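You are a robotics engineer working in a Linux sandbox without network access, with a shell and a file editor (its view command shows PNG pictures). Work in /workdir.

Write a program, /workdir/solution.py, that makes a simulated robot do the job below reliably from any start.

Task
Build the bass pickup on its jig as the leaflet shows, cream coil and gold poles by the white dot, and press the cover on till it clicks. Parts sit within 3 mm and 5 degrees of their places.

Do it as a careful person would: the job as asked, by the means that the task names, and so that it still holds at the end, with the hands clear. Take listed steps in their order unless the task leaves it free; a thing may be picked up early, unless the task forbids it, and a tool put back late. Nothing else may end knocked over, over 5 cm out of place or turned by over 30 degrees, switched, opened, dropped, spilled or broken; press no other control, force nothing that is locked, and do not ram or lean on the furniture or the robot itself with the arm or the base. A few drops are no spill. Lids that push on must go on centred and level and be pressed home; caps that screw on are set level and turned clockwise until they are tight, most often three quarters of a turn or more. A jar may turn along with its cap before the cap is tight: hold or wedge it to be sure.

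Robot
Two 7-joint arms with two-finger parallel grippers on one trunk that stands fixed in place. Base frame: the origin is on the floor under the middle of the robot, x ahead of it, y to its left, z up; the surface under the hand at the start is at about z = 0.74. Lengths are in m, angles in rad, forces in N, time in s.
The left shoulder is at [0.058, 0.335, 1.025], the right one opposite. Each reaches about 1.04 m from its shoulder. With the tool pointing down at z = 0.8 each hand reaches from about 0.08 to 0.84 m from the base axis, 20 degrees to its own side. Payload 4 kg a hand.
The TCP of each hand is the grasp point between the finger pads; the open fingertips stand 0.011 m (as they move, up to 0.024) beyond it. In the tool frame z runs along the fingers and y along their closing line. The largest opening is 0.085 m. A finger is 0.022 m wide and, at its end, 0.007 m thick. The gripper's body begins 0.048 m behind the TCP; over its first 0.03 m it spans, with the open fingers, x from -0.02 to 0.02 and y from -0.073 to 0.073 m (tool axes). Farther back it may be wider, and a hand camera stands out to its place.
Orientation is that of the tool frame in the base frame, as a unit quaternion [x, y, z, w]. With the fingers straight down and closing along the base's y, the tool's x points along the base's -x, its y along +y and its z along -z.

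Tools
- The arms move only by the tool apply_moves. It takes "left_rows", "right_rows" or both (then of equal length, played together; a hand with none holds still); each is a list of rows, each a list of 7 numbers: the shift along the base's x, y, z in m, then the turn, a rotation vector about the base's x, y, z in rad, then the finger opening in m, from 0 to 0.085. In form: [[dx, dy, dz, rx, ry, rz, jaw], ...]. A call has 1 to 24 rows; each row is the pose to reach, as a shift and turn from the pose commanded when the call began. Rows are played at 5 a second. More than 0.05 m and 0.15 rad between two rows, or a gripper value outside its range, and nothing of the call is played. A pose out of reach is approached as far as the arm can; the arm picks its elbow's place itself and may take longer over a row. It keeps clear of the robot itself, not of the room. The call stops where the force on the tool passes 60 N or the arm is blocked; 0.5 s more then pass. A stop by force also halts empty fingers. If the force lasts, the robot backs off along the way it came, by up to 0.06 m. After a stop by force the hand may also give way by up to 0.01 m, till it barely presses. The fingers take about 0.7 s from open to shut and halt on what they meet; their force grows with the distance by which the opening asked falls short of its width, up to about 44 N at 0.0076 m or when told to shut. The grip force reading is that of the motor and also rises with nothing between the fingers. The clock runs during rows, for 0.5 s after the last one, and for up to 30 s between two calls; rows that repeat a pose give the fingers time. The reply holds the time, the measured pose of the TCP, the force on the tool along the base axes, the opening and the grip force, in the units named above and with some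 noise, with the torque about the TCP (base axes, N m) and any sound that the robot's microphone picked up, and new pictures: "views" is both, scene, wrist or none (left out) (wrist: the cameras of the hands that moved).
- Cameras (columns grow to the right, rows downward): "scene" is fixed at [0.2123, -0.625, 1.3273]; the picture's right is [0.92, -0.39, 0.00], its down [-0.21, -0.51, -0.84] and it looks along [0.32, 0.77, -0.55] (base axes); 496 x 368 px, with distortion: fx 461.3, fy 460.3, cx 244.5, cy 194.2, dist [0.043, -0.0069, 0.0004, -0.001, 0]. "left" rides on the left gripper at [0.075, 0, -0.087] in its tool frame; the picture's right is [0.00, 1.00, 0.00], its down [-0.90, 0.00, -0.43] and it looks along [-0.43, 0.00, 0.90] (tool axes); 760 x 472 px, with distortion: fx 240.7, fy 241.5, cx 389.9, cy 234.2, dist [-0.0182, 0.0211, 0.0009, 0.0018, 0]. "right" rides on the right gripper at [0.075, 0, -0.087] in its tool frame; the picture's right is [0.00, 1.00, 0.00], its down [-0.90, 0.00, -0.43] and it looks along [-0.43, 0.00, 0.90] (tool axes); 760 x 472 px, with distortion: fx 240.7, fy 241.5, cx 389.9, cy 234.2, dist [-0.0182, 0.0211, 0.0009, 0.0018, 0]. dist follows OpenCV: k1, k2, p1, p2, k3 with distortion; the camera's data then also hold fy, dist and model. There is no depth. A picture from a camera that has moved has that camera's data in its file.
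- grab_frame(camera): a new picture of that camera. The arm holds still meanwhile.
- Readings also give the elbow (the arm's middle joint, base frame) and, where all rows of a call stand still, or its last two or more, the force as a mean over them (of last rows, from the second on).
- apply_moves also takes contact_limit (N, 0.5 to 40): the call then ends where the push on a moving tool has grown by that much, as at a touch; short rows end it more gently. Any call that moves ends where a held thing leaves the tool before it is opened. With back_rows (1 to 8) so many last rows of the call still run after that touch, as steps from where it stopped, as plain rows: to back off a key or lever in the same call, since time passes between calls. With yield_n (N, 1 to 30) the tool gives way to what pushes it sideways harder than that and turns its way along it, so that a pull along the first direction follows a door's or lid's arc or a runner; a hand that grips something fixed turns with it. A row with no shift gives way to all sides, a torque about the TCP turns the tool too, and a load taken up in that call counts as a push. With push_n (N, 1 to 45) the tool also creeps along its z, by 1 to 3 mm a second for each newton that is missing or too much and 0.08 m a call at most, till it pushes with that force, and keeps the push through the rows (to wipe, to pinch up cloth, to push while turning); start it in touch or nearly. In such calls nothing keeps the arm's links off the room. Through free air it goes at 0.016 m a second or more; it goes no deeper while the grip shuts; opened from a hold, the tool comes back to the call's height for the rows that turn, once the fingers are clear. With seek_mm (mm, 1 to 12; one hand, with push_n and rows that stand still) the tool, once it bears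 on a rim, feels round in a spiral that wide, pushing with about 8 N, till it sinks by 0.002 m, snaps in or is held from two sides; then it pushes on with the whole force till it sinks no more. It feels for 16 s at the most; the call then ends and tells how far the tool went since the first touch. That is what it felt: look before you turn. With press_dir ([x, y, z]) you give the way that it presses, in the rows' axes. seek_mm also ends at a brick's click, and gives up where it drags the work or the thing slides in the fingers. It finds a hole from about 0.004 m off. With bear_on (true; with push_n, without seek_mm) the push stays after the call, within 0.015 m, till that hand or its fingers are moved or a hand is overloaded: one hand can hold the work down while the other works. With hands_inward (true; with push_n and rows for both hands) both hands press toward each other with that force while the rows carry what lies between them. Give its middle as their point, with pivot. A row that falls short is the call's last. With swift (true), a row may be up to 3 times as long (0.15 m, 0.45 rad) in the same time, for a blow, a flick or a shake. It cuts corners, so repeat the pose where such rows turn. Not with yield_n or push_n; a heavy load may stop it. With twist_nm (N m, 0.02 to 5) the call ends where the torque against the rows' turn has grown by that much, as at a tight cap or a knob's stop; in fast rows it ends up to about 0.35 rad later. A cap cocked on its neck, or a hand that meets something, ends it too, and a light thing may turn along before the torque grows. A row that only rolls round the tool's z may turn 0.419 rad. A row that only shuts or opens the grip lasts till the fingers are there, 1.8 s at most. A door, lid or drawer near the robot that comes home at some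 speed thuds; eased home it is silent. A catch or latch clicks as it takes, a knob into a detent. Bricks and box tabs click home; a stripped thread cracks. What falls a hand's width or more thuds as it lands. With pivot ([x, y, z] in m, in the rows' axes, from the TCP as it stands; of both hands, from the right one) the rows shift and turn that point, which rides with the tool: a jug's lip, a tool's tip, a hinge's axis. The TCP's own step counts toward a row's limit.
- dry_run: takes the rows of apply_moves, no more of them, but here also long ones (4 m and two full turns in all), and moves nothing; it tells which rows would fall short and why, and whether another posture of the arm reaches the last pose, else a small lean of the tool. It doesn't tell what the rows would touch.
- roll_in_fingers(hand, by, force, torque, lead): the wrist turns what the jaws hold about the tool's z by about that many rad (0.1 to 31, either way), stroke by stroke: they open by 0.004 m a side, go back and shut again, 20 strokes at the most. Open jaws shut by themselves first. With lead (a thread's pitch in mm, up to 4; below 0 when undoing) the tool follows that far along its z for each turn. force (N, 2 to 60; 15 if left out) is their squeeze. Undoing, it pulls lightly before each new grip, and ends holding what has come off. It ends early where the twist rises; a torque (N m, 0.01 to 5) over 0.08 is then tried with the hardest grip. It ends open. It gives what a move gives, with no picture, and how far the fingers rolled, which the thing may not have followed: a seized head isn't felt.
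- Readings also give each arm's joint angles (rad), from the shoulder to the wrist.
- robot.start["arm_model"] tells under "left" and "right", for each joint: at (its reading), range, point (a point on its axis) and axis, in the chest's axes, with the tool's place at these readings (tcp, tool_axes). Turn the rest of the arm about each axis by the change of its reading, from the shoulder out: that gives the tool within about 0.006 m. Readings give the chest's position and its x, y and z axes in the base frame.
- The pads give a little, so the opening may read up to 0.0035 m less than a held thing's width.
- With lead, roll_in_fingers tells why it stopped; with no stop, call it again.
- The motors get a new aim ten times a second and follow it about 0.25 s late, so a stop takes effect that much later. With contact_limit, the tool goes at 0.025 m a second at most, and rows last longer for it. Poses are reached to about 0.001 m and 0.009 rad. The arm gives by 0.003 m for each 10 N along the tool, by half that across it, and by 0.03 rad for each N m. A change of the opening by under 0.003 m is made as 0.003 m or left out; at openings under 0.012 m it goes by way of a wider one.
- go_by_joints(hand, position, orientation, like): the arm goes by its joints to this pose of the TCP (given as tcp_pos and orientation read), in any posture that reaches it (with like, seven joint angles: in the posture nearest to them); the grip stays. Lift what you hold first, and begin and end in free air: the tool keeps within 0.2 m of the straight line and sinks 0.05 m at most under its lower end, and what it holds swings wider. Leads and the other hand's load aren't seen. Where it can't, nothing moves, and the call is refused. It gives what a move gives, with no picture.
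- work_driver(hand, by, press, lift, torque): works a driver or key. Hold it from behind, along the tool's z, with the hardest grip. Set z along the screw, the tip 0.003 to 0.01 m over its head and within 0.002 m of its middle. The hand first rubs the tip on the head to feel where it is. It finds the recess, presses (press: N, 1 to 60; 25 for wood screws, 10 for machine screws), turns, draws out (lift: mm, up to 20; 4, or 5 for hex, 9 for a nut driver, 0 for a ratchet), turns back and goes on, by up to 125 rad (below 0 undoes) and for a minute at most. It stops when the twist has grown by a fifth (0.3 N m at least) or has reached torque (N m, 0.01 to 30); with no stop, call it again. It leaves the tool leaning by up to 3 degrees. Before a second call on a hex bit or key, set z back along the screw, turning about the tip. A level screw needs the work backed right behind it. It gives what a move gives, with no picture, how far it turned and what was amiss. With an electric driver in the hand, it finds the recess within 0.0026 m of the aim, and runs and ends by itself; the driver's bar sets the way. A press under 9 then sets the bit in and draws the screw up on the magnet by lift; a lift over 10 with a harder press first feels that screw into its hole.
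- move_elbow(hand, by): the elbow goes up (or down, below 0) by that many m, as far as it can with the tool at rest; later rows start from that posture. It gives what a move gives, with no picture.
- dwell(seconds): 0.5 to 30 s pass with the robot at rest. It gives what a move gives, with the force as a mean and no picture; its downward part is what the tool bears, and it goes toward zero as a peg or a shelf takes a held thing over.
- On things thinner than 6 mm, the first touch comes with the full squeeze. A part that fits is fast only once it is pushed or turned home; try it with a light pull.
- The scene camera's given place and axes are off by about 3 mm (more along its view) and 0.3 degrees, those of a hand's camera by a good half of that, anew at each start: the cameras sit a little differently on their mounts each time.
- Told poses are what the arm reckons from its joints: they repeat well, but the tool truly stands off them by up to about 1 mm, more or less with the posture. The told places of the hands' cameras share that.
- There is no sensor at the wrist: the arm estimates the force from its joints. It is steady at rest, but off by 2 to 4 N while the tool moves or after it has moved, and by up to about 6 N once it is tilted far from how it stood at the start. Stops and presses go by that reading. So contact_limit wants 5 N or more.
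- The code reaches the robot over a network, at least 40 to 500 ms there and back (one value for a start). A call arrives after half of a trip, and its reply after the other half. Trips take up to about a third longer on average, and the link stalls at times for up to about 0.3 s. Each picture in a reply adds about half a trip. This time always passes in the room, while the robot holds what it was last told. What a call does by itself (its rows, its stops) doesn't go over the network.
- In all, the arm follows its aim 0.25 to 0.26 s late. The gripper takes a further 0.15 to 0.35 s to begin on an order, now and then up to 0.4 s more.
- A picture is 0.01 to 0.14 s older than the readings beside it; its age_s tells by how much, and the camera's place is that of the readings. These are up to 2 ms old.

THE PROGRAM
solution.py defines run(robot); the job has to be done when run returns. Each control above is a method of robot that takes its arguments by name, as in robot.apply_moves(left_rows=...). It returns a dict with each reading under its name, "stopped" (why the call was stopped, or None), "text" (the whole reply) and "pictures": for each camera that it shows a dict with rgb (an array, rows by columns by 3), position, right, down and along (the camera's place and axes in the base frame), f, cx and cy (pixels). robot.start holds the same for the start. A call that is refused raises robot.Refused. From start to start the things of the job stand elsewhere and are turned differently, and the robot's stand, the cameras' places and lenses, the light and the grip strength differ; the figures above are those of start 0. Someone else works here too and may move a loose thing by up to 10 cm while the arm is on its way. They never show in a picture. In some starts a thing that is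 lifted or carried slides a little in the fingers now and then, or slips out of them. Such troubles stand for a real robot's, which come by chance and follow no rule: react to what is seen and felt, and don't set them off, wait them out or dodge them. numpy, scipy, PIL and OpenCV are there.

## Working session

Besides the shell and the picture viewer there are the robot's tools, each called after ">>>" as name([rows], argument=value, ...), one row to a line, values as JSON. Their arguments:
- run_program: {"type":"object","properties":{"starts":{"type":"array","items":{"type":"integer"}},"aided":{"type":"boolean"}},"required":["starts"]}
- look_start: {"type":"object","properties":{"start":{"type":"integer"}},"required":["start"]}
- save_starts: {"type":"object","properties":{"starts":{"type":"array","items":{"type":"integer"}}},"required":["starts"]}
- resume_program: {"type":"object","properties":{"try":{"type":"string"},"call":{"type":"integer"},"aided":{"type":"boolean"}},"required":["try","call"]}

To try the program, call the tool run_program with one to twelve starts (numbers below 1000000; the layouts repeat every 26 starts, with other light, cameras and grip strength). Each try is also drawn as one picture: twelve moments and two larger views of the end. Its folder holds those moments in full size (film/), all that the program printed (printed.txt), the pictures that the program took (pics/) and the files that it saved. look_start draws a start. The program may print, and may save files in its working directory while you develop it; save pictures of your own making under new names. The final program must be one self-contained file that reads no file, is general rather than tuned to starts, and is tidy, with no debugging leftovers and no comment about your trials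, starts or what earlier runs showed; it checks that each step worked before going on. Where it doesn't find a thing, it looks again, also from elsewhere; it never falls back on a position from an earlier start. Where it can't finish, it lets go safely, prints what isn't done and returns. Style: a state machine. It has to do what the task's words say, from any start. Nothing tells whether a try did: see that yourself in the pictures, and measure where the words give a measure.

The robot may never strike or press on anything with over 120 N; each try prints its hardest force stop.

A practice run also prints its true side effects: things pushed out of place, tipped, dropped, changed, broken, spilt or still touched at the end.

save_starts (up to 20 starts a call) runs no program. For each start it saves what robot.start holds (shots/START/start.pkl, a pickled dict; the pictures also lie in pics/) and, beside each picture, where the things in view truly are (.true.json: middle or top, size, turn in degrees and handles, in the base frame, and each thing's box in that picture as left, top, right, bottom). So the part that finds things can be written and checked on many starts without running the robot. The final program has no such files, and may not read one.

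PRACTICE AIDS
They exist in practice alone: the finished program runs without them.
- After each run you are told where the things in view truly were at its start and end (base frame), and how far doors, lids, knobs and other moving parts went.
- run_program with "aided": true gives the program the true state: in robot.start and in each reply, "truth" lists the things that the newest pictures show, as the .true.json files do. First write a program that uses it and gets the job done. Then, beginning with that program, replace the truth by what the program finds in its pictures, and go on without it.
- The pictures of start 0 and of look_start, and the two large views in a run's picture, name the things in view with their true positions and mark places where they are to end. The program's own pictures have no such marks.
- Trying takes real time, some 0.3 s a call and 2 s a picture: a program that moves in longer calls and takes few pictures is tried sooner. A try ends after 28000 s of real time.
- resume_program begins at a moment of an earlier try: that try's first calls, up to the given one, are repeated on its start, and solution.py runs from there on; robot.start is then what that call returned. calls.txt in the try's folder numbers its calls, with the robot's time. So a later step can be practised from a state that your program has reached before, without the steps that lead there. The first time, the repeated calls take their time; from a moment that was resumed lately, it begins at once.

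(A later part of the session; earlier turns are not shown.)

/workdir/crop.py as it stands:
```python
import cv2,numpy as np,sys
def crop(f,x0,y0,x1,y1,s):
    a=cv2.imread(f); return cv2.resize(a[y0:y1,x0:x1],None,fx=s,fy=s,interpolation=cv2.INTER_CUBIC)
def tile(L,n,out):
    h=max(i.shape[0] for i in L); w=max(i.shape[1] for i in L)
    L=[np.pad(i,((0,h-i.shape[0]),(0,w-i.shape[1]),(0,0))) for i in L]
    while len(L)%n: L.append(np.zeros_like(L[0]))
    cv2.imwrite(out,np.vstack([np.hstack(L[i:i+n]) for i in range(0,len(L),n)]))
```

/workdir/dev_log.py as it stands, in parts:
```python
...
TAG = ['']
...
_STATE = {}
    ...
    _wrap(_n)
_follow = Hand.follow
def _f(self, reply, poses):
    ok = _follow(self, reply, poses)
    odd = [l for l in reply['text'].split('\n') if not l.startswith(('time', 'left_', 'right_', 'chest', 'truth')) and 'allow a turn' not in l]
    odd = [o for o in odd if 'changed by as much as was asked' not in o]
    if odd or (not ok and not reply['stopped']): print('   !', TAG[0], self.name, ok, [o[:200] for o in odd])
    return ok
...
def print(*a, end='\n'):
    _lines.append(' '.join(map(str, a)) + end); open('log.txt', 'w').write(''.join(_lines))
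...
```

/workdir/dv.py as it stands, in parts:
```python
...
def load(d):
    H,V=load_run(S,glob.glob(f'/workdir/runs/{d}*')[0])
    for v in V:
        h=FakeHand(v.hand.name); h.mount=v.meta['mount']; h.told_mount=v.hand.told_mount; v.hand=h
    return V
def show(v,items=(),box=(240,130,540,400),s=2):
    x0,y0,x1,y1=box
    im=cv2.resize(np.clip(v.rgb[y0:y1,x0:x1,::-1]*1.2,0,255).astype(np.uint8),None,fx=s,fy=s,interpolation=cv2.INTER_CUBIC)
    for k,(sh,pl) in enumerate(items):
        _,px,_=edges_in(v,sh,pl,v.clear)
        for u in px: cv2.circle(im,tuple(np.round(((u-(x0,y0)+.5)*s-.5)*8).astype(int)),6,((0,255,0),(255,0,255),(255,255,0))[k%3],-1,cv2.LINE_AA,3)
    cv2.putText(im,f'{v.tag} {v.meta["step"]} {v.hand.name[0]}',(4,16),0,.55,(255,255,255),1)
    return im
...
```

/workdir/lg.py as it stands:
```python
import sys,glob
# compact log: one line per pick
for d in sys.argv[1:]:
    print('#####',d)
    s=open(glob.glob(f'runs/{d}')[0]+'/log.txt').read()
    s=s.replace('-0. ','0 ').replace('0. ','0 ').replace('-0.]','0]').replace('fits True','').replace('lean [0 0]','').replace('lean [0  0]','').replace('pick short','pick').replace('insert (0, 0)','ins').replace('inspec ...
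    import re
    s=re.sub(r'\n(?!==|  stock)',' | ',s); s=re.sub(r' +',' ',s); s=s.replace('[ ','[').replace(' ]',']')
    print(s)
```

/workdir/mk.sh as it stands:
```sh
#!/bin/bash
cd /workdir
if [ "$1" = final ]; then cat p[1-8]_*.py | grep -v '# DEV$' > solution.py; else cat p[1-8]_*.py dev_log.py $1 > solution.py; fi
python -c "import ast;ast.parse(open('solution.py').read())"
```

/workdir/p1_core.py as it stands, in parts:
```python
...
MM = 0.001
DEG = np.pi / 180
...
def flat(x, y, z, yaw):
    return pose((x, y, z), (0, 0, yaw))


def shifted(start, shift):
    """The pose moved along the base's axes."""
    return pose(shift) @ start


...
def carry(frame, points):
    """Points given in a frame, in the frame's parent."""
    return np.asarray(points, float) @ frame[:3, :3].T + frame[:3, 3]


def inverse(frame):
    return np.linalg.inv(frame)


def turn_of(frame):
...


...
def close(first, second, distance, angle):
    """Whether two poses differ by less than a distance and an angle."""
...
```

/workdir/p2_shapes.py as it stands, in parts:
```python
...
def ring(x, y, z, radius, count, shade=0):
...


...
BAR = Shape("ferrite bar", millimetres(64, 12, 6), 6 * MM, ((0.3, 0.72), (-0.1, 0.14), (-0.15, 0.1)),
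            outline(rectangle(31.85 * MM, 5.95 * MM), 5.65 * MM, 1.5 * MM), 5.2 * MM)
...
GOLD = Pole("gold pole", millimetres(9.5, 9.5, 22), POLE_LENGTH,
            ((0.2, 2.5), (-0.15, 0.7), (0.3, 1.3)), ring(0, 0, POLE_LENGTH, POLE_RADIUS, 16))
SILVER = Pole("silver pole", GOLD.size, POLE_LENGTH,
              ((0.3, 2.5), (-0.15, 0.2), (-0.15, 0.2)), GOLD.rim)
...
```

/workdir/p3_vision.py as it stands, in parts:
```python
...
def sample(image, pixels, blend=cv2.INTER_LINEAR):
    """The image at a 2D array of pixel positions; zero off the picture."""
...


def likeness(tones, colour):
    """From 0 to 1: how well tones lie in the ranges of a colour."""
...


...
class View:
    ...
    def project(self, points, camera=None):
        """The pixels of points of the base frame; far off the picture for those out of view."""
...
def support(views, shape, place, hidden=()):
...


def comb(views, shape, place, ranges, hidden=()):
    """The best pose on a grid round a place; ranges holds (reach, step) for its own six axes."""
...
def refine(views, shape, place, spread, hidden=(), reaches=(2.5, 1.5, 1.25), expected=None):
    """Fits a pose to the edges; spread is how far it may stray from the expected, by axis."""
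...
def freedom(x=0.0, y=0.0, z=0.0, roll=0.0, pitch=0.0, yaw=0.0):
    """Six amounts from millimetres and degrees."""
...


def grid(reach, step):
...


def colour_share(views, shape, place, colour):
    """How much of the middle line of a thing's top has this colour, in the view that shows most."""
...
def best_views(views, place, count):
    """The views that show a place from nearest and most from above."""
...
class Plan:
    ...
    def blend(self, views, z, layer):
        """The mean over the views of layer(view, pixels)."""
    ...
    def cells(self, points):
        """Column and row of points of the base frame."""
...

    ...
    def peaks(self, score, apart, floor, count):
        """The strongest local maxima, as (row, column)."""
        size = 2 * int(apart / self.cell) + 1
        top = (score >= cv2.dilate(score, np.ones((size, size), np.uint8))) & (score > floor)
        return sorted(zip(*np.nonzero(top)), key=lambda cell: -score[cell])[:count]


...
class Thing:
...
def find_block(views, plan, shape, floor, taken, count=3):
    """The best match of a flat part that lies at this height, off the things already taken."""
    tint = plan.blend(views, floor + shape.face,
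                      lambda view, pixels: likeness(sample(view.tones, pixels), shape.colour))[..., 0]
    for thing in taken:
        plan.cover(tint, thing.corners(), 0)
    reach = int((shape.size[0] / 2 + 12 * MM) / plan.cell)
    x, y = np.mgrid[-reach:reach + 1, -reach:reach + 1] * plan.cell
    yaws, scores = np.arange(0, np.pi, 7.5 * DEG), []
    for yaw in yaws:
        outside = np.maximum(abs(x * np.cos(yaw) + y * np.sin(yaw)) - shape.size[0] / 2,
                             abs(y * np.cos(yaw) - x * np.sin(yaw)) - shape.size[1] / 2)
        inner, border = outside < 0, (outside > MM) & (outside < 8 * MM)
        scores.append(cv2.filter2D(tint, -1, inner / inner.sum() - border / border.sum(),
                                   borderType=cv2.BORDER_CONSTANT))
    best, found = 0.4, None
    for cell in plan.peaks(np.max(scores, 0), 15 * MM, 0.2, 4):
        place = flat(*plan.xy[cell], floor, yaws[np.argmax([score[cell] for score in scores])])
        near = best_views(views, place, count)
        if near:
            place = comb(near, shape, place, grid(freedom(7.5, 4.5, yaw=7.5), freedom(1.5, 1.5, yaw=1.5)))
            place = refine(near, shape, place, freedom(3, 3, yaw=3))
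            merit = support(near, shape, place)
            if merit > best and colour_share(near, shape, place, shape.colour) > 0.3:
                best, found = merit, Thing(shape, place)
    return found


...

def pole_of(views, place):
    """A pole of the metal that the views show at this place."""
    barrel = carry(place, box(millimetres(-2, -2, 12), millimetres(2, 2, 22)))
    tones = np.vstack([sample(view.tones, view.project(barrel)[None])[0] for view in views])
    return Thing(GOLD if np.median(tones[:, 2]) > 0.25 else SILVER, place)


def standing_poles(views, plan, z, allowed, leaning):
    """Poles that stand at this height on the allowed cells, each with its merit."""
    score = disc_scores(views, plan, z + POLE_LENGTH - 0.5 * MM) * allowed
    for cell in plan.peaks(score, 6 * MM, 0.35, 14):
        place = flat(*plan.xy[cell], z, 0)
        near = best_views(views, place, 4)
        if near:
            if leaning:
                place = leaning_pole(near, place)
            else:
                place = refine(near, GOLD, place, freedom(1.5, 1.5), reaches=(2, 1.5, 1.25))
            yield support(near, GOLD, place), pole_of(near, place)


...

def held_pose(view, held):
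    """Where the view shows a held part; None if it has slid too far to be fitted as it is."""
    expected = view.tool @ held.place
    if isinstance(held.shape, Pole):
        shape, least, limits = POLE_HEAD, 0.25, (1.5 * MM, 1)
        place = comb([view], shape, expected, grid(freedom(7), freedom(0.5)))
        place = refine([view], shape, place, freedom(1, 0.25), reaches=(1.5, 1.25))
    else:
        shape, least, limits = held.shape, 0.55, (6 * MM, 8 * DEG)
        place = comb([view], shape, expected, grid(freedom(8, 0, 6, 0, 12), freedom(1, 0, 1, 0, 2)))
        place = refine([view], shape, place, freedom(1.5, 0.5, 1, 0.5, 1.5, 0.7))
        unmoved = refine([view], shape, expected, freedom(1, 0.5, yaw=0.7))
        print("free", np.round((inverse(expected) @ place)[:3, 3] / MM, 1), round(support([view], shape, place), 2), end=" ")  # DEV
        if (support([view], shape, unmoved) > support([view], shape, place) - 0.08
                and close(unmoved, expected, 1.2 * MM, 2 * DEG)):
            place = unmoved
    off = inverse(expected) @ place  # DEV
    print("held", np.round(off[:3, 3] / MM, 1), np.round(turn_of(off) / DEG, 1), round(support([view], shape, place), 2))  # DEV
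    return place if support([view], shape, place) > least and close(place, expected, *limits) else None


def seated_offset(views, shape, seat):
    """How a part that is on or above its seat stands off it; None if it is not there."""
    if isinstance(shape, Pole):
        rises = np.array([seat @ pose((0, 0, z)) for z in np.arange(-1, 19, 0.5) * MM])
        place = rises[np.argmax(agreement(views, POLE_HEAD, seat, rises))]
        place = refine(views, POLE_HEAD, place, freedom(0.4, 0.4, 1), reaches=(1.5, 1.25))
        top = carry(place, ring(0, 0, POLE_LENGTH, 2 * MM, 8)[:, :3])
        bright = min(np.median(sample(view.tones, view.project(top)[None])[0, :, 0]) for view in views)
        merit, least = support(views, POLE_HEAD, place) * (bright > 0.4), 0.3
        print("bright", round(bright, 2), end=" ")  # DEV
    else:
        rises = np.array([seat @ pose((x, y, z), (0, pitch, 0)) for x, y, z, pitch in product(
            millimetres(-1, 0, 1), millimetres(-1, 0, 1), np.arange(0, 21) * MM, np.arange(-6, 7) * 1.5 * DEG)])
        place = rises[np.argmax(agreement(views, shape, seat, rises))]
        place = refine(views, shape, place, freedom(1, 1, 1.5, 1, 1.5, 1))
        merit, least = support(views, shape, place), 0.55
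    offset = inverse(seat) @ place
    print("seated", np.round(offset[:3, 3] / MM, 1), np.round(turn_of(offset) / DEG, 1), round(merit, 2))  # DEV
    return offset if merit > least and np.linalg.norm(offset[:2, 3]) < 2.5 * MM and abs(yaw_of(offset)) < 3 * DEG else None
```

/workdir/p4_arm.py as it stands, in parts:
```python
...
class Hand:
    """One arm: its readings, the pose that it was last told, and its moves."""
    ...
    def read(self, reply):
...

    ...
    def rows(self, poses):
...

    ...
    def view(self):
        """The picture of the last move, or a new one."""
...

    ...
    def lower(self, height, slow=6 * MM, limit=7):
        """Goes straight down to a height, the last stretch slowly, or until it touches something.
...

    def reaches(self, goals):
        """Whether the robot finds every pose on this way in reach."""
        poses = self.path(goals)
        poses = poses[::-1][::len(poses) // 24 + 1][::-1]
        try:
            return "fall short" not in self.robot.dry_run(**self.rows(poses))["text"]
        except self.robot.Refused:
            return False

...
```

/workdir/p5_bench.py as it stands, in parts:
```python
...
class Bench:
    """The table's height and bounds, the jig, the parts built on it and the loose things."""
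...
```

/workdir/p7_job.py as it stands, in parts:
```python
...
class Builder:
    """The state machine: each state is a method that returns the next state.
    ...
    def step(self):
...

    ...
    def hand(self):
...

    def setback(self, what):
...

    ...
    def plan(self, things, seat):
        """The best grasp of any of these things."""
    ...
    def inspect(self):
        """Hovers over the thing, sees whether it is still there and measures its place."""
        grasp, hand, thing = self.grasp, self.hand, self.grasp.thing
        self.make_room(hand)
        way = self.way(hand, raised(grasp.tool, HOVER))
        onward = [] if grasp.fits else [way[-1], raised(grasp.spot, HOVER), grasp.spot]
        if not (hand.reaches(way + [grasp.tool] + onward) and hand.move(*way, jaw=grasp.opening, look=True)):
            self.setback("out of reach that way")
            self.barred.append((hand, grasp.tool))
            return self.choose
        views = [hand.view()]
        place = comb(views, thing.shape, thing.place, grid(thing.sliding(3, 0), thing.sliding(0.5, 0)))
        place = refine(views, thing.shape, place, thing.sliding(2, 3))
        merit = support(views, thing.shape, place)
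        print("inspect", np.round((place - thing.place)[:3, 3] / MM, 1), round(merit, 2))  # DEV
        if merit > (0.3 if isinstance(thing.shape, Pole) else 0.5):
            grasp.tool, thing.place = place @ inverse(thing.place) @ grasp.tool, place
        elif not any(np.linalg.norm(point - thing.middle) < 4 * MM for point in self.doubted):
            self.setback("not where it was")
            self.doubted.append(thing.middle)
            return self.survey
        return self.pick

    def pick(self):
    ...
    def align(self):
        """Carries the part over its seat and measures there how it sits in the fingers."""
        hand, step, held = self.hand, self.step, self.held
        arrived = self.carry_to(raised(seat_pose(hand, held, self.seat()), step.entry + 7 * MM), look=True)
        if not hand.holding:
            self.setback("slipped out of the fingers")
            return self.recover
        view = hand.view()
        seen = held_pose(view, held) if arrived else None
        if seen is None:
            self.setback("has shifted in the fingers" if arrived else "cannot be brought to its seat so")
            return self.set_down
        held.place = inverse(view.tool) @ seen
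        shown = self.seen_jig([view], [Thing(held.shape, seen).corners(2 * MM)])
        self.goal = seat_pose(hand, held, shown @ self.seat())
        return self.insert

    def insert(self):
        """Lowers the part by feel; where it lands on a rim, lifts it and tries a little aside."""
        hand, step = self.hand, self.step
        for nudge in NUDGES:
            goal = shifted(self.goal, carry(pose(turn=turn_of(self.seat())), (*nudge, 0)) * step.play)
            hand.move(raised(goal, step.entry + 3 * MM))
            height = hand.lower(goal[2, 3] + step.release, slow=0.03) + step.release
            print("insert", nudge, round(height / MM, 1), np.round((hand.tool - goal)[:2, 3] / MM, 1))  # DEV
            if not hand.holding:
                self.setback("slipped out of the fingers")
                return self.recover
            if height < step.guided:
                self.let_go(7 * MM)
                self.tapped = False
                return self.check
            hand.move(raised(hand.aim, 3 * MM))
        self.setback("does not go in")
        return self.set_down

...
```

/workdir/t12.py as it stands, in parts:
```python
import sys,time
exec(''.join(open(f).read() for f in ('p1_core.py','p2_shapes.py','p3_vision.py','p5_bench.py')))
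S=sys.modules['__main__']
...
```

```bash
cd /workdir && python lg.py 014_start0 | grep -E '^== \[[04]\]' | cut -c150-900; python lg.py 014_start8 014_start17 | cut -c1-520
```

```text
.87 held [0.1 0.2 0] [0 0 0.] 0.86 | ! insert left False ['stopped in row 6 (left hand): the held thing left the tool; the commanded pose is now the measured one'] | ins 6.7 [0.4 -1.] | base plate: slipped out of the fingers | seated [0.2 -0.1 0.7] [-0.7 0.5 0.6] 0.88
0.1 0.1 0] [0 0 0.] 0.74 | ins 19.4 [-0.6 1.1] | ins 19.3 [-0.7 1.2] | insert (0, 1) 19.2 [-0.9 0.8] | insert (0, -1) 19.1 [-0.7 0.9] | insert (1, 0) 19.1 [-0.6 0.8] | insert (-1, 0) 9.5 [-1.2 0.9] | bright 0.58 seated [-0.2 0.2 -0.9] [0 0 0.] 0.71
##### 014_start8
left bias [-0.1 0 -0.2] 0.7399000000000003 | right bias [0.1 0 0.2] 0.7399000000000003
 stock pol[573,-80,747] cov[703,-117,750] bas[454,304,749] cre[616,326,746] bla[700,159,746] fer[542,237,743] sil[319,-40,751] gol[437,-212,751] gol[476,115,751] gol[553,-174,751] sil[730,-49,751] sil[381,136,751] sil[429,95,751]
== [0] v20 t=66.3 base plate [454. 304. 749.] left twist 111 open 59 cost 0.2 | insp [-0.1 0 0] 0.87 | pick -0.4 width 0.0452 | free [-0.4 0.4 0.1] 0.88 held [-0.3 0.4 0] [0 0 0.2] 0.88 | ins -0.2 [-0.1 -0.2] | seated [-0.6 0.1 1.4] [-0.5 0.5 0.3] 0.86
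== [1] v24 t=103.6 ferrite bar [542. 237. 743.] left twist 91 lean [0 0.] open 26 cost 0.4 | insp [0.1 0.1 0] 0.81 | pick -0.0 width 0.012 | free [0.2 0.1 -0.2] 0.85 held [0 0.3 0] [0 0 -0.6] 0.86 | ins 0.4 [0.3 -0.3] | seated [-0.4 -0.4 0] [0.6 0.1 0.5] 0.95
== [2] v28 t=123.6 cream coil [616. 326. 746.] left twist 89 lean [0 0] open 36 cost 0.5 | insp [-0.2 -0.7 0] 0.98 | pick -0.7 width 0.022 | free [0.1 0.5 0.1] 0.97 held [0.2 0.5 0] [0 0 -0.2] 0.97 | ins 0.5 [0.3 -0.2] | seated [-0.1 -0.3 0.2] [-0.1 0 0] 0.98
== [3] v32 t=146.0 black coil [700 159. 746.] left twist 72 open 36 cost 0.7 | insp [0.2 0.1 0] 0.89 | pick -0.6 width 0.022 | free [0.7 0.5 -1.4] 0.84 held [-0.3 0.6 0] [0 0 -0.1] 0.85 | ins 6.4 [0.1 0.1] | seated [-0.2 0 0.6] [0.5 0 0.1] 0.86
== [4] v36 t=166.5 gold pole [476. 115. 751.] left twist 118 lean [0 0.] open 24 cost 0.3 | insp [0 -0.3 0] 0.81 | pick -0.8 width 0.0092 | held [0.4 0.1 0] [0 0 0.] 0.43 | ins 19.2 [0.7 -0.2] | ins 18.7 [0.5 -0.1] | insert (0, 1) 10.1 [0.4 -0.2] | bright 0.67 seated [0 0.1 0.6] [0 0 0.] 0.85
== [5] v40 t=194.1 gold pole [437. -212. 751.] right twist 123 lean [0 0.] open 24 cost 0.3 | insp [0 -0.1 0] 0.86 | pick -0.9 width 0.0096 | held [0.3 0 0] [0 0 0.] 0.6 | ins 9.8 [-0.3 -0.5] | bright 0.65 seated [-0.1 0.1 0.8] [0 0 0] 0.84
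== [6] v44 t=219.7 gold pole [553. -174. 751.] right twist 123 lean [0 0.] open 24 cost 0.5 | insp [0.2 -0.2 0] 0.87 | pick -0.2 width 0.0096 | held [0.5 0 0] [0 0 0] 0.6 | ins 9.6 [0 -0.1] | bright 0.67 seated [0.1 0.5 -1.] [0 0 0] 0.85 | gold pole: not in sight
 stock pol[573,-80,747] cov[703,-117,750] sil[320,-39,751] sil[381,136,751] sil[730,-49,751] sil[429,95,751] | gold pole: not in sight
 stock pol[573,-80,747] cov[703,-117,750] gol[320,-39,751] sil[381,136,751] sil[429,95,751] sil[730,-49,751] sil[517,221,745]/90
== [7] v72 t=279.1 gold pole [320 -39. 751.] left twist 115 lean [0 0.] open 24 cost 0.2 | insp [0 0.5 0] 0.87 | pick -0.3 width 0.0092 | held [6.6 -0.1 0] [0 0 0] 0.35 | gold pole: SHIFTED | set down short -0.1
== [7] v74 t=317.0 gold pole [449. 42. 751.] left twist 127 lean [0 0.] open 24 cost 0.3 | insp [-0.6 -0.3 0] 0.82 | pick -0.4 width 0.0092 | held [0.1 0.1 0] [0 0 0] 0.32 | ins 9.9 [0.2 -0.1] | bright 0.69 seated [0.2 0.1 1.5] [0 0 0.] 0.66
== [8] v78 t=336.8 silver pole [381. 136. 751.] left twist 122 lean [0 0] open 24 cost 0.2 | insp [-0.2 0 0] 0.55 | pick -0.3 width 0.0092 | held [0.8 0.1 0] [0 0 0] 0.42 | ins 18.1 [0.9 -0.1] | ins 9.8 [0.7 -0.1] | bright 1.0 seated [-0.2 -0.4 0.3] [0 0 0.] 0.93
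== [9] v82 t=362.6 silver pole [429. 95. 751.] left twist 123 lean [0 0] open 24 cost 0.3 | insp [0 -0.1 0] 0.69 | pick 0.1 width 0.0096 | held [0.7 0.2 0] [0 0 0.] 0.39 | ins 11.0 [-0.2 -0.3] | bright 1.01 seated [-0.3 -0.1 0.5] [0 0 0.] 0.91
== [10] v86 t=382.5 silver pole [730 -49. 751.] right twist 113 lean [0 0.] open 24 cost 4.4 | insp [0.6 0.4 0] 0.67 | pick 0.2 width 0.0092 | held [1.3 0 0] [0 0 0.] 0.81 | ins 9.3 [-0.2 -0.4] | bright 0.96 seated [0.6 -0.1 1.1] [0 0 0] 0.89
== [11] v90 t=409.1 silver pole [517. 221. 745.] left twist 203 lean [55. -4.] open 24 fits False cost 9.2 [431. 32. 768.] | silver pole: out of reach that way
== [11] v90 t=413.3 silver pole [517. 221. 745.] right twist 69 lean [35. -2.] open 24 fits False cost 9.4 [442. 20 764.] | insp [-0.9 0.2 0] 0.35 | pick -0.2 width 0.0092 | set down short 1.1
== [11] v91 t=436.7 silver pole [448. 42. 751.] left twist 127 lean [0 0.] open 24 cost 0.3 | insp [-0.6 -0.1 0] 0.67 | pick 0.6 width 0.0096 | held [6.2 -0.1 0] [0 0 0.] 0.25 | silver pole: SHIFTED | set down short 0.1
== [11] v93 t=461.7 silver pole [455. 80 751.] left twist 123 lean [0 0.] open 24 cost 0.3 | insp [-0.5 0.6 0] 0.67 | pick 0.4 width 0.0096 | held [6.3 -0.1 0] [0 0 0] 0.28 | silver pole: SHIFTED | set down short -0.3
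== [11] v95 t=479.9 silver pole [449. 40 751.] left twist 127 lean [0 0.] open 24 cost 0.3 | insp [-0.7 0.1 0] 0.71 | pick 0.6 width 0.0096 | held [6.4 0.1 0] [0 0 0.] 0.33 | silver pole: SHIFTED | set down short -0.2
== [11] v97 t=499.5 silver pole [442. 80 751.] left twist 124 lean [0 0.] open 24 cost 0.3 | insp [-0.3 -0.1 0] 0.67 | pick 0.0 width 0.0096 | held [0.1 0.2 0] [0 0 0] 0.3 | ins 19.3 [-0.2 -0.7] | ins 19.3 [-0.3 -0.6] | insert (0, 1) 19.3 [-0.1 -1.1] | insert (0, -1) 18.0 [0.2 -0.2] | insert (1, 0) 10.3 [-0.3 -1.1] | bright 1.04 seated [-0.3 0.4 0.6] [0 0 0] 0.85
== [12] v101 t=535.7 cover [703. -117. 750.] right twist 110 lean [0 0.] open 64 cost 0.9 | insp [0.6 -0.2 0] 0.97 | pick -0.2 width 0.05 | free [0 0.1 0.1] 0.91 held [0 0 0] [0 0 0.1] 0.91 | ins 2.1 [-0.1 0.1] | seated [0.6 0.2 2.1] [0 0 -0.2] 0.89 | press 15 0.8067999999999999 [] | ! press right True ['heard: snap'] | press 25 0.8058999999999998 ['snap'] | ! press right False [] | ! press right False ['stopped in row 1 (right hand): the held thing left the tool; the commanded pose is now the measured one'] | seat
##### 014_start17
left bias [-0.5 0.4 -0.4] 0.7398999999999754 | right bias [0.5 -0.4 0.4] 0.7398999999999754
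 stock pol[623,-180,747] cov[774,-32,750] bas[460,-134,749] cre[684,133,746] bla[777,116,746] fer[558,-507,743] gol[495,-228,751] gol[547,-104,751] gol[557,-132,751] sil[498,33,751] sil[548,-32,751] gol[699,-62,751] sil[775,-240,751] sil[531,20,745]/90
== [0] v20 t=62.0 base plate [460 -134. 749.] right twist 174 open 59 cost 0.5 | insp [-0.4 -0.4 0] 0.85 | pick -0.0 width 0.0452 | free [-0.1 0 -2.] 0.9 held [-0.1 0 -2.] [0 0 0.1] 0.9 | ins 0.4 [0.5 0.2] | seated [0.5 -0.1 1.2] [-0.9 0.1 -0.1] 0.88 | ferrite bar: cannot be got at
 stock pol[623,-179,747] cov[783,-120,750] cre[683,133,746] bla[776,116,746] gol[495,-228,751] gol[548,-104,751] gol[558,-132,751] gol[698,-62,751] sil[498,33,751] sil[548,-32,751] sil[775,-241,751] sil[531,20,745]/90 | ferrite bar: not in sight
 stock pol[623,-179,747] cov[784,-119,750] cre[684,133,746] bla[776,116,746] fer[553,22,743] gol[495,-228,751] gol[548,-104,751] gol[558,-133,751] gol[699,-62,751] sil[498,33,751] sil[548,-32,751] sil[775,-241,751] sil[536,20,757]
== [1] v48 t=129.7 silver pole [536. 20 757.] left twist 123 open 24 fits False cost 9.2 [483. -20 777.] | insp [-0.1 -0.6 0] 0.61 | pick -0.1 width 0.0092 | set down short 0.3
== [1] v49 t=163.9 ferrite bar [553. 22. 743.] right twist 207 lean [0 0.] open 26 cost 0.8 | insp [-1.7 -0.9 0] 0.72 | pick 0.3 width 0.012 | free [-2.2 -0.1 -4.7] 0.91 held [0 -0.2 0] [0 0 0.6] 0.85 | ins 2.7 [0.6 0.5] | ins 2.6 [0.7 0.1] | insert (0, 1) 2.5 [0.8 0.5] | insert (0, -1) 2.8 [0 0.1] | insert (1, 0) 2.5 [0.3 0.5] | insert (-1, 0) 1.9 [0.2 0.1] | insert (1.2, 1.2) 2.4 [0.8 0.7] | insert (-1.2, -1.2) 2.7 [0 0.5] | insert (1.2, -1.2) 2.7 [0.2 0.6] | insert (-1.2, 1.2) 0.3 [0.2 -0.2] | seated [-0.3 0.9 0
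== [2] v53 t=220.7 cream coil [684. 133. 746.] left twist 70 lean [0 0.] open 36 cost 0.8 | insp [0.2 -0.4 0] 0.98 | pick -0.4 width 0.022 | free [0.4 0.1 -0.7] 0.97 held [-0.2 0.1 0] [0 0 0] 0.97 | ins 0.5 [0.5 -0.9] | seated [-0.6 -0.6 0.1] [-0.2 -0.1 0] 0.98
== [3] v57 t=247.2 black coil [776. 116. 746.] left twist 72 lean [11. 12.] open 36 fits False cost 12.3 [403. 28. 770.] | insp [-1.4 -1.4 0] 0.87 | pick -0.7 width 0.022 | set down short -0.9
== [3] v58 t=264.2 black coil [406. 34. 746.] right twist 167 open 36 cost 0.7 | insp [1.3 1.4 0] 0.85 | pick 0.1 width 0.022 | free [-1.6 0 -1.7] 0.86 held [-0.3 0 0] [0 0 0.] 0.87 | ins 5.8 [0.3 0] | seated [-0.4 -0.6 -0.2] [-0.8 -0.2 -0.2] 0.89
== [4] v62 t=288.6 gold pole [495. -228. 751.] right twist 119 lean [0 0.] open 24 cost 0.3 | insp [-0.5 -0.8 0] 0.88 | pick -0.4 width 0.0092 | held [0.4 0 0] [0 0 0.] 0.7 | ins 17.8 [0 0.] | ins 10.2 [0.1 0] | bright 0.65 seated [0.1 -0.3 -0.5] [0 0 0.] 0.82
== [5] v66 t=311.7 gold pole [548. -104. 751.] right twist 115 lean [0 0] open 24 cost 0.4 | insp [-0.4 0 0] 0.81 | pick 0.4 width 0.0097 | held [0.4 0.1 0] [0 0 0.] 0.42 | ins 10.6 [0.3 0.2] | bright 0.64 seated [0.4 0.2 -0.1] [0 0 0] 0.82
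== [6] v70 t=329.9 gold pole [558. -133. 751.] right twist 113 lean [0 0.] open 24 cost 3.3 | insp [-0.6 -0.1 0] 0.86 | pick 0.3 width 0.0097 | held [1.5 0.1 0] [0 0 0] 0.63 | gold pole: SHIFTED | set down short -0.1
== [6] v72 t=347.2 gold pole [445. 22. 751.] left twist 114 lean [0 0.] open 24 cost 0.4 | insp [0.2 0.4 0] 0.85 | pick -0.5 width 0.0097 | held [5.1 0 0] [0 0 0.] 0.32 | gold pole: SHIFTED | set down short -0.0
== [6] v74 t=370.1 gold pole [429. -14. 751.] right twist 116 lean [0 0] open 24 cost 0.4 | insp [-0.3 -0.5 0] 0.8 | pick 1.0 width 0.0092 | held [1.8 0.1 0] [0 0 0] 0.48 | gold pole: SHIFTED | set down short -0.1
== [6] v76 t=392.8 gold pole [445. 22. 751.] left twist 114 lean [0 0.] open 24 cost 0.4 | insp [0 0.5 0] 0.86 | pick -0.3 width 0.0092 | held [6.5 0 0] [0 0 0] 0.47 | gold pole: SHIFTED | set down short -0.2
== [6] v78 t=415.2 gold pole [430 -14. 751.] right twist 116 lean [0 0] open 24 cost 0.4 | insp [-0.2 -0.5 0] 0.82 | pick 1.1 width 0.0092 | held [1.9 0 0] [0 0 0] 0.52 | gold pole: SHIFTED | set down short 0.2
== [6] v80 t=438.0 gold pole [445. 24. 751.] left twist 114 lean [0 0.] open 24 cost 0.4 | insp [0.4 0 0] 0.83 | pick -0.4 width 0.0092 | held [-0.2 0 0] [0 0 0] 0.42 | ins 17.7 [0.4 0.1] | ins 10.6 [0.6 0.1] | bright 0.69 seated [0.1 -0.1 0.5] [0 0 0.] 0.77
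== [7] v84 t=465.1 gold pole [699. -62. 751.] right twist 203 open 24 cost 4.2 | insp [0 -0.8 0] 0.9 | pick 1.1 width 0.0092 | held [1.2 0 0] [0 0 0] 0.66 | ins 19.4 [-0.3 1.] | ins 19.3 [-0.2 1.2] | insert (0, 1) 19.4 [-0.6 1.] | insert (0, -1) 19.5 [-0.6 0.7] | insert (1, 0) 19.2 [-0.6 1.1] | insert (-1, 0) 18.3 [-0.5 0.2] | insert (1.2, 1.2) 19.3 [-0.2 0.6] | insert (-1.2, -1.2) 18.3 [-0.5 0.7] | insert (1.2, -1.2) 19.1 [-0.4 1.] | insert (-1.2, 1.2) 9.5 [-0.7 0.6] | bright 0.74 seated [-0.1 0.8 -0.1] [0 0 0] 0.
== [8] v88 t=526.0 silver pole [483. -20 751.] right twist 127 open 24 cost 0.4 | insp [-0.2 0.1 0] 0.71 | pick 0.1 width 0.0092 | held [0.4 -0.1 0] [0 0 0] 0.87 | ins 9.9 [-0.9 0.8] | bright 0.95 seated [0.5 0.4 0.1] [0 0 0] 0.87
== [9] v92 t=545.8 silver pole [548. -32. 751.] right twist 122 lean [0 0.] open 24 cost 0.5 | insp [0 -0.1 0] 0.72 | pick -0.3 width 0.0097 | held [0.7 0 0] [0 0 0] 0.91 | ins 9.8 [-1. 0.4] | bright 0.95 seated [0.5 0.4 0.5] [0 0 0.] 0.9
== [10] v96 t=564.4 silver pole [498. 33. 751.] right twist 115 open 24 cost 0.7 | insp [0.1 -0.2 0] 0.52 | pick -0.1 width 0.0092 | held [0.5 -0.1 0] [0 0 0] 0.88 | ins 9.7 [-0.8 0.9] | bright 0.97 seated [0.4 0.5 -0.1] [0 0 0] 0.85
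== [11] v100 t=587.5 silver pole [775. -241. 751.] right twist 127 lean [0 0.] open 24 cost 3.4 | insp [0.4 -1. 0] 0.71 | pick 0.4 width 0.0097 | held [0.8 -0.1 0] [0 0 0] 0.78 | ins 9.9 [-0.7 0.8] | bright 1.0 seated [0.6 0.2 0.2] [0 0 0.] 0.88
== [12] v104 t=607.2 cover [784. -119. 750.] right twist 106 lean [5. 26.] open 64 fits False cost 12.6 [495. -16. 767.] | insp [0.1 -1.3 0] 0.96 | pick -0.2 width 0.05 | set down short 0.1
== [12] v105 t=623.9 cover [497. -6. 750.] right twist 142 open 64 cost 0.5 | insp [0.1 -0.8 0] 0.96 | pick -0.3 width 0.05 | free [0.2 0.2 0.5] 0.87 held [-0.1 0 0] [0 0 0.2] 0.86 | ins 12.2 [0.4 1.5] | ins 5.0 [0 0.8] | seated [-0.9 -0.1 1.6] [-0.2 0.3 0] 0.88 | press 15 0.806700000000003 [] | ! press right True ['heard: snap'] | press 25 0.805600000000003 ['snap'] | ! press right False [] | ! press right False ['stopped in row 1 (right hand): the held thing left the tool; the commanded pose is now the measured o
```

```bash
cd /workdir
cat > t15.py <<'EOF'
from dv import *
ims=[]
for d,pts in (('014_start1',[(838,-395),(598,-10)]),('014_start17',[(558,-507),(553,22)]),('014_start8',[(320,-39)])):
    V=load(d); S_=[v for v in V[:20] if v.tag=='prepare']
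    for v in S_: v.hand=[w for w in V if w.hand.name==v.hand.name][-1].hand
    for p in pts:
        pl=flat(p[0]*MM,p[1]*MM,0.74,0)
        for v in best_views(S_,pl,3):
            u=v.project(pl[:3,3]).astype(int); x0=np.clip(u[0]-60,0,640); y0=np.clip(u[1]-60,0,352)
            ims.append(show(v,[],(x0,y0,x0+120,y0+120),2.5))
tile(ims,6,'v/a.png')
EOF
python t15.py
```

```text
(no output)
```

View /workdir/v/a.png

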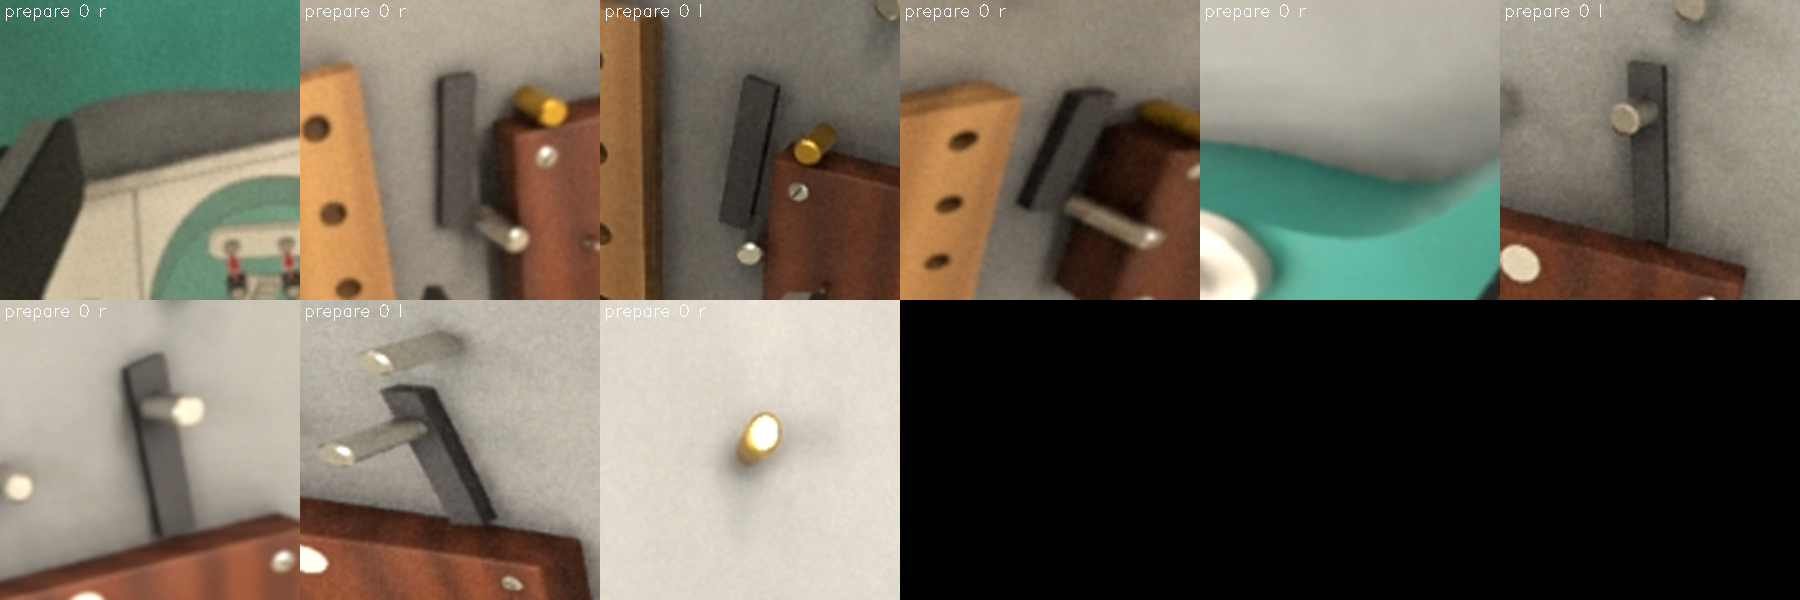

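```bash
cd /workdir && cat dev_load.py; cat > t16.py <<'EOF'
from dv import *
import dv
for d in ('014_start1','014_start17'):
    V=load(d); last={w.hand.name:w.hand for w in V}
    S_=[v for v in V[:20] if v.tag=='prepare']
    for v in S_: v.hand=last[v.hand.name]
    b=Bench(); plan=b.coarse; shape=BAR; floor=.74; views=S_
    tint = plan.blend(views, floor + shape.face,lambda view, pixels: likeness(sample(view.tones, pixels), shape.colour))[..., 0]
    ton = plan.blend(views, floor + shape.face,lambda view, pixels: sample(view.tones, pixels))
    reach = int((shape.size[0] / 2 + 12 * MM) / plan.cell)
    x, y = np.mgrid[-reach:reach + 1, -reach:reach + 1] * plan.cell
    yaws, scores = np.arange(0, np.pi, 7.5 * DEG), []
    for yaw in yaws:
        outside = np.maximum(abs(x * np.cos(yaw) + y * np.sin(yaw)) - shape.size[0] / 2,abs(y * np.cos(yaw) - x * np.sin(yaw)) - shape.size[1] / 2)
        inner, border = outside < 0, (outside > MM) & (outside < 8 * MM)
        scores.append(cv2.filter2D(tint, -1, inner / inner.sum() - border / border.sum(),borderType=cv2.BORDER_CONSTANT))
    for cell in plan.peaks(np.max(scores, 0), 15 * MM, 0.2, 10):
        place = flat(*plan.xy[cell], floor, yaws[np.argmax([score[cell] for score in scores])])
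        near = best_views(views, place, 3)
        if near:
            place = comb(near, shape, place, grid(freedom(7.5, 4.5, yaw=7.5), freedom(1.5, 1.5, yaw=1.5)))
            place = refine(near, shape, place, freedom(3, 3, yaw=3))
            print(d,np.round(place[:2,3]*1e3),round(np.max(scores,0)[cell],2),len(near),round(support(near, shape, place),2),round(colour_share(near, shape, place, shape.colour),2),np.round(ton[cell],2))
    cv2.imwrite(f'v/t{d[-1]}.png',(tint*255).astype(np.uint8)[::-1,::-1])
a=np.hstack([cv2.imread('v/t1.png'),cv2.imread('v/t7.png')]); cv2.imwrite('v/a.png',a)
EOF
python t16.py
```

```text
import pickle,json,glob,cv2,numpy as np,os
class FakeHand:
    def __init__(s,name): s.name=name; s.side=1 if name=='left' else -1; s.mount=None
def load_run(S,d,mount=False):
    meta=pickle.load(open(d+'/views.pkl','rb'))
    J=[(f,json.load(open(f))) for f in sorted(glob.glob(d+'/pics/*.json'),key=lambda f:int(os.path.basename(f).split('_')[0])) if 'true' not in f and 'scene' not in f]
    H={n:FakeHand(n) for n in('left','right')}; V=[]; used=set()
    for m in meta:
        f,j=next((f,j) for f,j in J if f not in used and m['hand'] in os.path.basename(f) and np.allclose(j['position'],m['position'],atol=1e-6)); used.add(f)
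        j=dict(j); j['rgb']=cv2.imread(f[:-5]+'.png')[...,::-1]
        h=H[m['hand']]; h.tool=m['tool']; h.width=m['width']
        if h.mount is None: h.mount=h.told_mount=S.inverse(h.tool)@S.camera_pose(j)
        if mount: h.mount=m['mount']
        v=S.View(j,h); v.meta=m; v.tag=m['tag']; v.file=f[:-5]+'.png'; V.append(v)
    return H,V
def layout(n):
    import re
    out=[];on=False
    for l in open('/workdir/lst.txt'):
        if l.startswith('=='): on=int(l.split()[1])==n%26; continue
        if on:
            m=re.match(r'\s*(.*?) (\[.*?\]) (\[.*?\]) (\S+) (\S+)',l); out.append((m[1],np.array(eval(m[2])),float(m[4]),float(m[5])))
    return out
014_start1 [ 552. -417.] 0.54 3 0.41 0.71 [ 0.6  -0.02 -0.01]
014_start1 [804. 263.] 0.52 1 0.35 0.81 [0.51 0.   0.02]
014_start1 [ 838. -395.] 0.49 1 0.48 0.59 [ 0.5  -0.   -0.01]
014_start1 [598. -10.] 0.48 3 0.78 1.0 [ 0.42  0.04 -0.01]
014_start1 [ 569. -350.] 0.48 3 0.3 0.8 [ 0.62 -0.04 -0.01]
014_start1 [578. 280.] 0.48 3 0.51 0.57 [0.66 0.   0.  ]
014_start1 [ 838. -369.] 0.4 1 0.45 0.39 [ 0.55  0.01 -0.01]
014_start1 [862. -83.] 0.4 3 0.36 0.92 [0.73 0.04 0.03]
014_start1 [698.  34.] 0.4 3 0.41 0.92 [0.6  0.08 0.02]
014_start1 [611. 256.] 0.39 2 0.39 0.7 [ 0.63 -0.    0.02]
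014_start17 [ 636. -467.] 0.54 2 0.35 0.51 [ 0.55 -0.   -0.02]
014_start17 [ 636. -467.] 0.54 2 0.34 0.51 [ 0.55  0.   -0.02]
014_start17 [ 636. -467.] 0.54 2 0.35 0.51 [ 0.55 -0.01 -0.01]
014_start17 [ 636. -467.] 0.54 2 0.35 0.51 [ 0.54 -0.01 -0.02]
014_start17 [645.  70.] 0.53 3 0.43 0.62 [0.57 0.09 0.04]
014_start17 [ 557. -506.] 0.52 1 0.51 0.36 [ 0.53 -0.02  0.01]
014_start17 [ 752. -318.] 0.48 3 0.26 0.75 [ 0.61 -0.01  0.02]
014_start17 [ 671. -322.] 0.47 3 0.4 0.39 [ 0.63 -0.03  0.01]
014_start17 [554.  22.] 0.47 3 0.82 0.95 [ 0.45  0.01 -0.01]
014_start17 [ 596. -366.] 0.45 3 0.45 0.81 [ 0.59 -0.02  0.01]
```

```bash
cd /workdir && cat > ed.py <<'EOF'
def sub(f,a,b):
    s=open(f).read(); assert s.count(a)==1,(f,a,s.count(a)); open(f,'w').write(s.replace(a,b))
def between(f,a,b,new):
    s=open(f).read(); assert s.count(a)==1,(f,a,s.count(a)); i=s.index(a); j=s.index(b,i+len(a)) if b else len(s)
    open(f,'w').write(s[:i]+new+s[j:])
EOF
python - <<'EOF'
from ed import *
between('p3_vision.py','def held_pose(view, held):','def seated_offset','''def held_pose(view, held):
    """Where the view shows a held block; None if it has slid too far to be fitted as it is."""
    shape, expected = held.shape, view.tool @ held.place
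    unmoved = refine([view], shape, expected, freedom(1, 0.5, yaw=0.7))
    place = comb([view], shape, expected, grid(freedom(1, 0, 7, 0, 12), freedom(1, 0, 0.5, 0, 1)))
    place = refine([view], shape, place, freedom(0.5, 0.5, 1, 0.5, 1.5, 0.7))
    print("free", np.round((inverse(expected) @ place)[:3, 3] / MM, 1), round(turn_of(inverse(expected) @ place)[1] / DEG, 1), round(support([view], shape, place), 2), end=" ")  # DEV
    if (support([view], shape, unmoved) > support([view], shape, place) - 0.06
            and close(unmoved, expected, 0.9 * MM, 2 * DEG)):
        place = unmoved
    off = inverse(expected) @ place  # DEV
    print("held", np.round(off[:3, 3] / MM, 1), np.round(turn_of(off) / DEG, 1), round(support([view], shape, place), 2))  # DEV
    return place if support([view], shape, place) > 0.6 and close(place, expected, 6 * MM, 8 * DEG) else None


''')
sub('p7_job.py',"""        seen = held_pose(view, held) if arrived else None
        if seen is None:""","""        seen = view.tool @ held.place if isinstance(held.shape, Pole) else held_pose(view, held)
        if seen is None or not arrived:""")
sub('p3_vision.py',"""        return sorted(zip(*np.nonzero(top)), key=lambda cell: -score[cell])[:count]
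""","""        cells = []
        for cell in sorted(zip(*np.nonzero(top)), key=lambda cell: -score[cell]):
            if len(cells) < count and all(np.hypot(*np.subtract(cell, other)) > size / 2 for other in cells):
                cells.append(cell)
        return cells
""")
sub('p3_vision.py',"""    best, found = 0.4, None
    for cell in plan.peaks(np.max(scores, 0), 15 * MM, 0.2, 4):""","""    best, found = 0.56, None
    for cell in plan.peaks(np.max(scores, 0), 15 * MM, 0.2, 20):""")
sub('p3_vision.py',"""        if near:
            place = comb(near, shape, place, grid(freedom(7.5""","""        if near and best < 0.75:
            place = comb(near, shape, place, grid(freedom(7.5""")
between('p3_vision.py','def pole_of(views, place):','def standing_poles','''def goldness(views, place):
    """The share of a pole's picture that is yellow, glare apart."""
    body = carry(place, np.vstack([ring(0, 0, z, 2.5 * MM, 8)[:, :3] for z in np.linspace(4, 22, 7) * MM]))
    tones = []
    for view in views:
        pixels = view.project(body)[None]
        usable = (sample(view.clear, pixels)[0] > 0.99) & (sample(view.rgb, pixels)[0].min(1) < 235)
        tones += list(sample(view.tones, pixels)[0, usable, 2])
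    return np.mean(np.array(tones + [0]) > 0.3)


def pole_of(views, place):
    """A pole of the metal that the views show at this place."""
    return Thing(GOLD if goldness(views, place) > 0.4 else SILVER, place)


''')
sub('p7_job.py',"""        if merit > (0.3 if isinstance(thing.shape, Pole) else 0.5):
            grasp.tool, thing.place = place @ inverse(thing.place) @ grasp.tool, place
""","""        if merit > (0.3 if isinstance(thing.shape, Pole) else 0.5):
            grasp.tool, thing.place = place @ inverse(thing.place) @ grasp.tool, place
            print("goldness", round(goldness(views, place), 2)) if isinstance(thing.shape, Pole) else 0  # DEV
            if isinstance(thing.shape, Pole) and pole_of(views, place).shape is not thing.shape:
                self.setback("is of the other metal")
                thing.shape = pole_of(views, place).shape
                return self.choose
""")
sub('p7_job.py',"""            height = hand.lower(goal[2, 3] + step.release, slow=0.03) + step.release
""","""            height = hand.lower(goal[2, 3] + step.release, slow=0.03, limit=10) + step.release
            if height > step.guided and hand.holding:
                print("rim", round(height / MM, 1), np.round((hand.tool - goal)[:2, 3] / MM, 1))  # DEV
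                hand.feel_in()
                height = hand.tool[2, 3] - goal[2, 3]
""")
sub('p4_arm.py',"""    def reaches(self, goals):""","""    def feel_in(self):
        \"\"\"Feels round on a rim until what the hand holds sinks into its place.\"\"\"
        self.read(self.robot.apply_moves(**self.rows([self.aim] * 2), push_n=10, seek_mm=3))
        print([l for l in self.reply["text"].split("\\n") if not l.startswith(("time", "left_", "right_", "chest"))], self.reply["time"])  # DEV
        self.aim = self.tool

    def reaches(self, goals):""")
sub('dev_log.py',"""    ok = _follow(self, reply, poses)
""","""    before = self.aim
    ok = _follow(self, reply, poses)
    _MOVES.append(dict(tag=TAG[0], hand=self.name, ok=ok, stopped=reply['stopped'], before=before, goal=poses[-1], aim=self.aim, tool=self.tool, force=self.force, time=reply['time'], step=_STATE.get('step'), width=self.width))
    _pk.dump(_MOVES, open('moves.pkl', 'wb'))
""")
sub('dev_log.py',"_follow = Hand.follow\n","_follow = Hand.follow\n_MOVES = []\n")
EOF
cat > inj_off.py <<'EOF'

_align = Builder.align
_rng = np.random.default_rng(1)
def _al(self):
    r = _align(self)
    if r == self.insert:
        a = _rng.uniform(0, 6.28); d = 2.0 * MM * np.array([np.cos(a), np.sin(a), 0]); print('inject', np.round(d / MM, 1))
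        self.goal = shifted(self.goal, d)
    return r
Builder.align = _al
EOF
./mk.sh inj_off.py
```

```text
(no output)
```

>>> run_program(starts=[2])

```text
start 2: the program ran to its end; ended at 1018 s after 280 calls; force stops 0; side effects: none; picture: runs/015_start2/film.png
truly, at the start (base frame, m): brass base plate middle [0.431, -0.004, 0.749], turned -111.0 degrees; ferrite bar middle [0.691, 0.12, 0.743], turned -171.0 degrees; cream coil middle [0.475, 0.253, 0.746], turned 105.0 degrees; black coil middle [0.58, 0.206, 0.746], turned 46.0 degrees; gold pole piece middle [0.342, -0.216, 0.751], turned -17.0 degrees; gold pole piece middle [0.744, 0.079, 0.751], turned 14.0 degrees; gold pole piece middle [0.75, 0.115, 0.751], turned 45.0 degrees; gold pole piece middle [0.506, 0.081, 0.751], turned 54.0 degrees; silver pole piece middle [0.455, 0.166, 0.751], turned 97.0 degrees; silver pole piece middle [0.596, 0.108, 0.751], turned -35.0 degrees; silver pole piece middle [0.562, 0.139, 0.751], turned -156.0 degrees; silver pole piece middle [0.727, -0.183, 0.751], turned -2.0 degrees; pickup cover middle [0.713, -0.044, 0.751], turned -137.0 degrees; pole holder middle [0.573, -0.18, 0.747], turned 0.0 degrees
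truly, at the end (base frame, m): brass base plate middle [0.588, -0.015, 0.769], turned -90.0 degrees; cream coil middle [0.576, -0.015, 0.774], turned 90.0 degrees; black coil middle [0.599, -0.014, 0.774], turned 90.0 degrees; gold pole piece middle [0.576, -0.043, 0.773], turned -20.0 degrees; gold pole piece middle [0.577, -0.024, 0.773], turned 46.0 degrees; silver pole piece middle [0.6, 0.0, 0.788], turned -42.0 degrees; silver pole piece middle [0.6, -0.015, 0.793], turned 16.0 degrees; pickup cover middle [0.713, -0.044, 0.751], turned -137.0 degrees; switch tip middle [0.521, -0.55, 0.806], turned -90.0 degrees; knurled nut middle [0.521, -0.55, 0.791], turned -90.0 degrees; black knob middle [0.528, -0.599, 0.805], turned -90.0 degrees; knurled nut middle [0.528, -0.599, 0.791], turned -90.0 degrees; new panel middle [0.529, -0.605, 0.784], turned -82.0 degrees; black knob middle [0.537, -0.658, 0.805], turned -90.0 degrees; knurled nut middle [0.537, -0.658, 0.791], turned -90.0 degrees; guitar body middle [0.622, -0.519, 0.774], turned -90.0 degrees
Stopped (cannot be got at). Not done: silver pole, silver pole, cover, pressing the cover home | setbacks: 15
```

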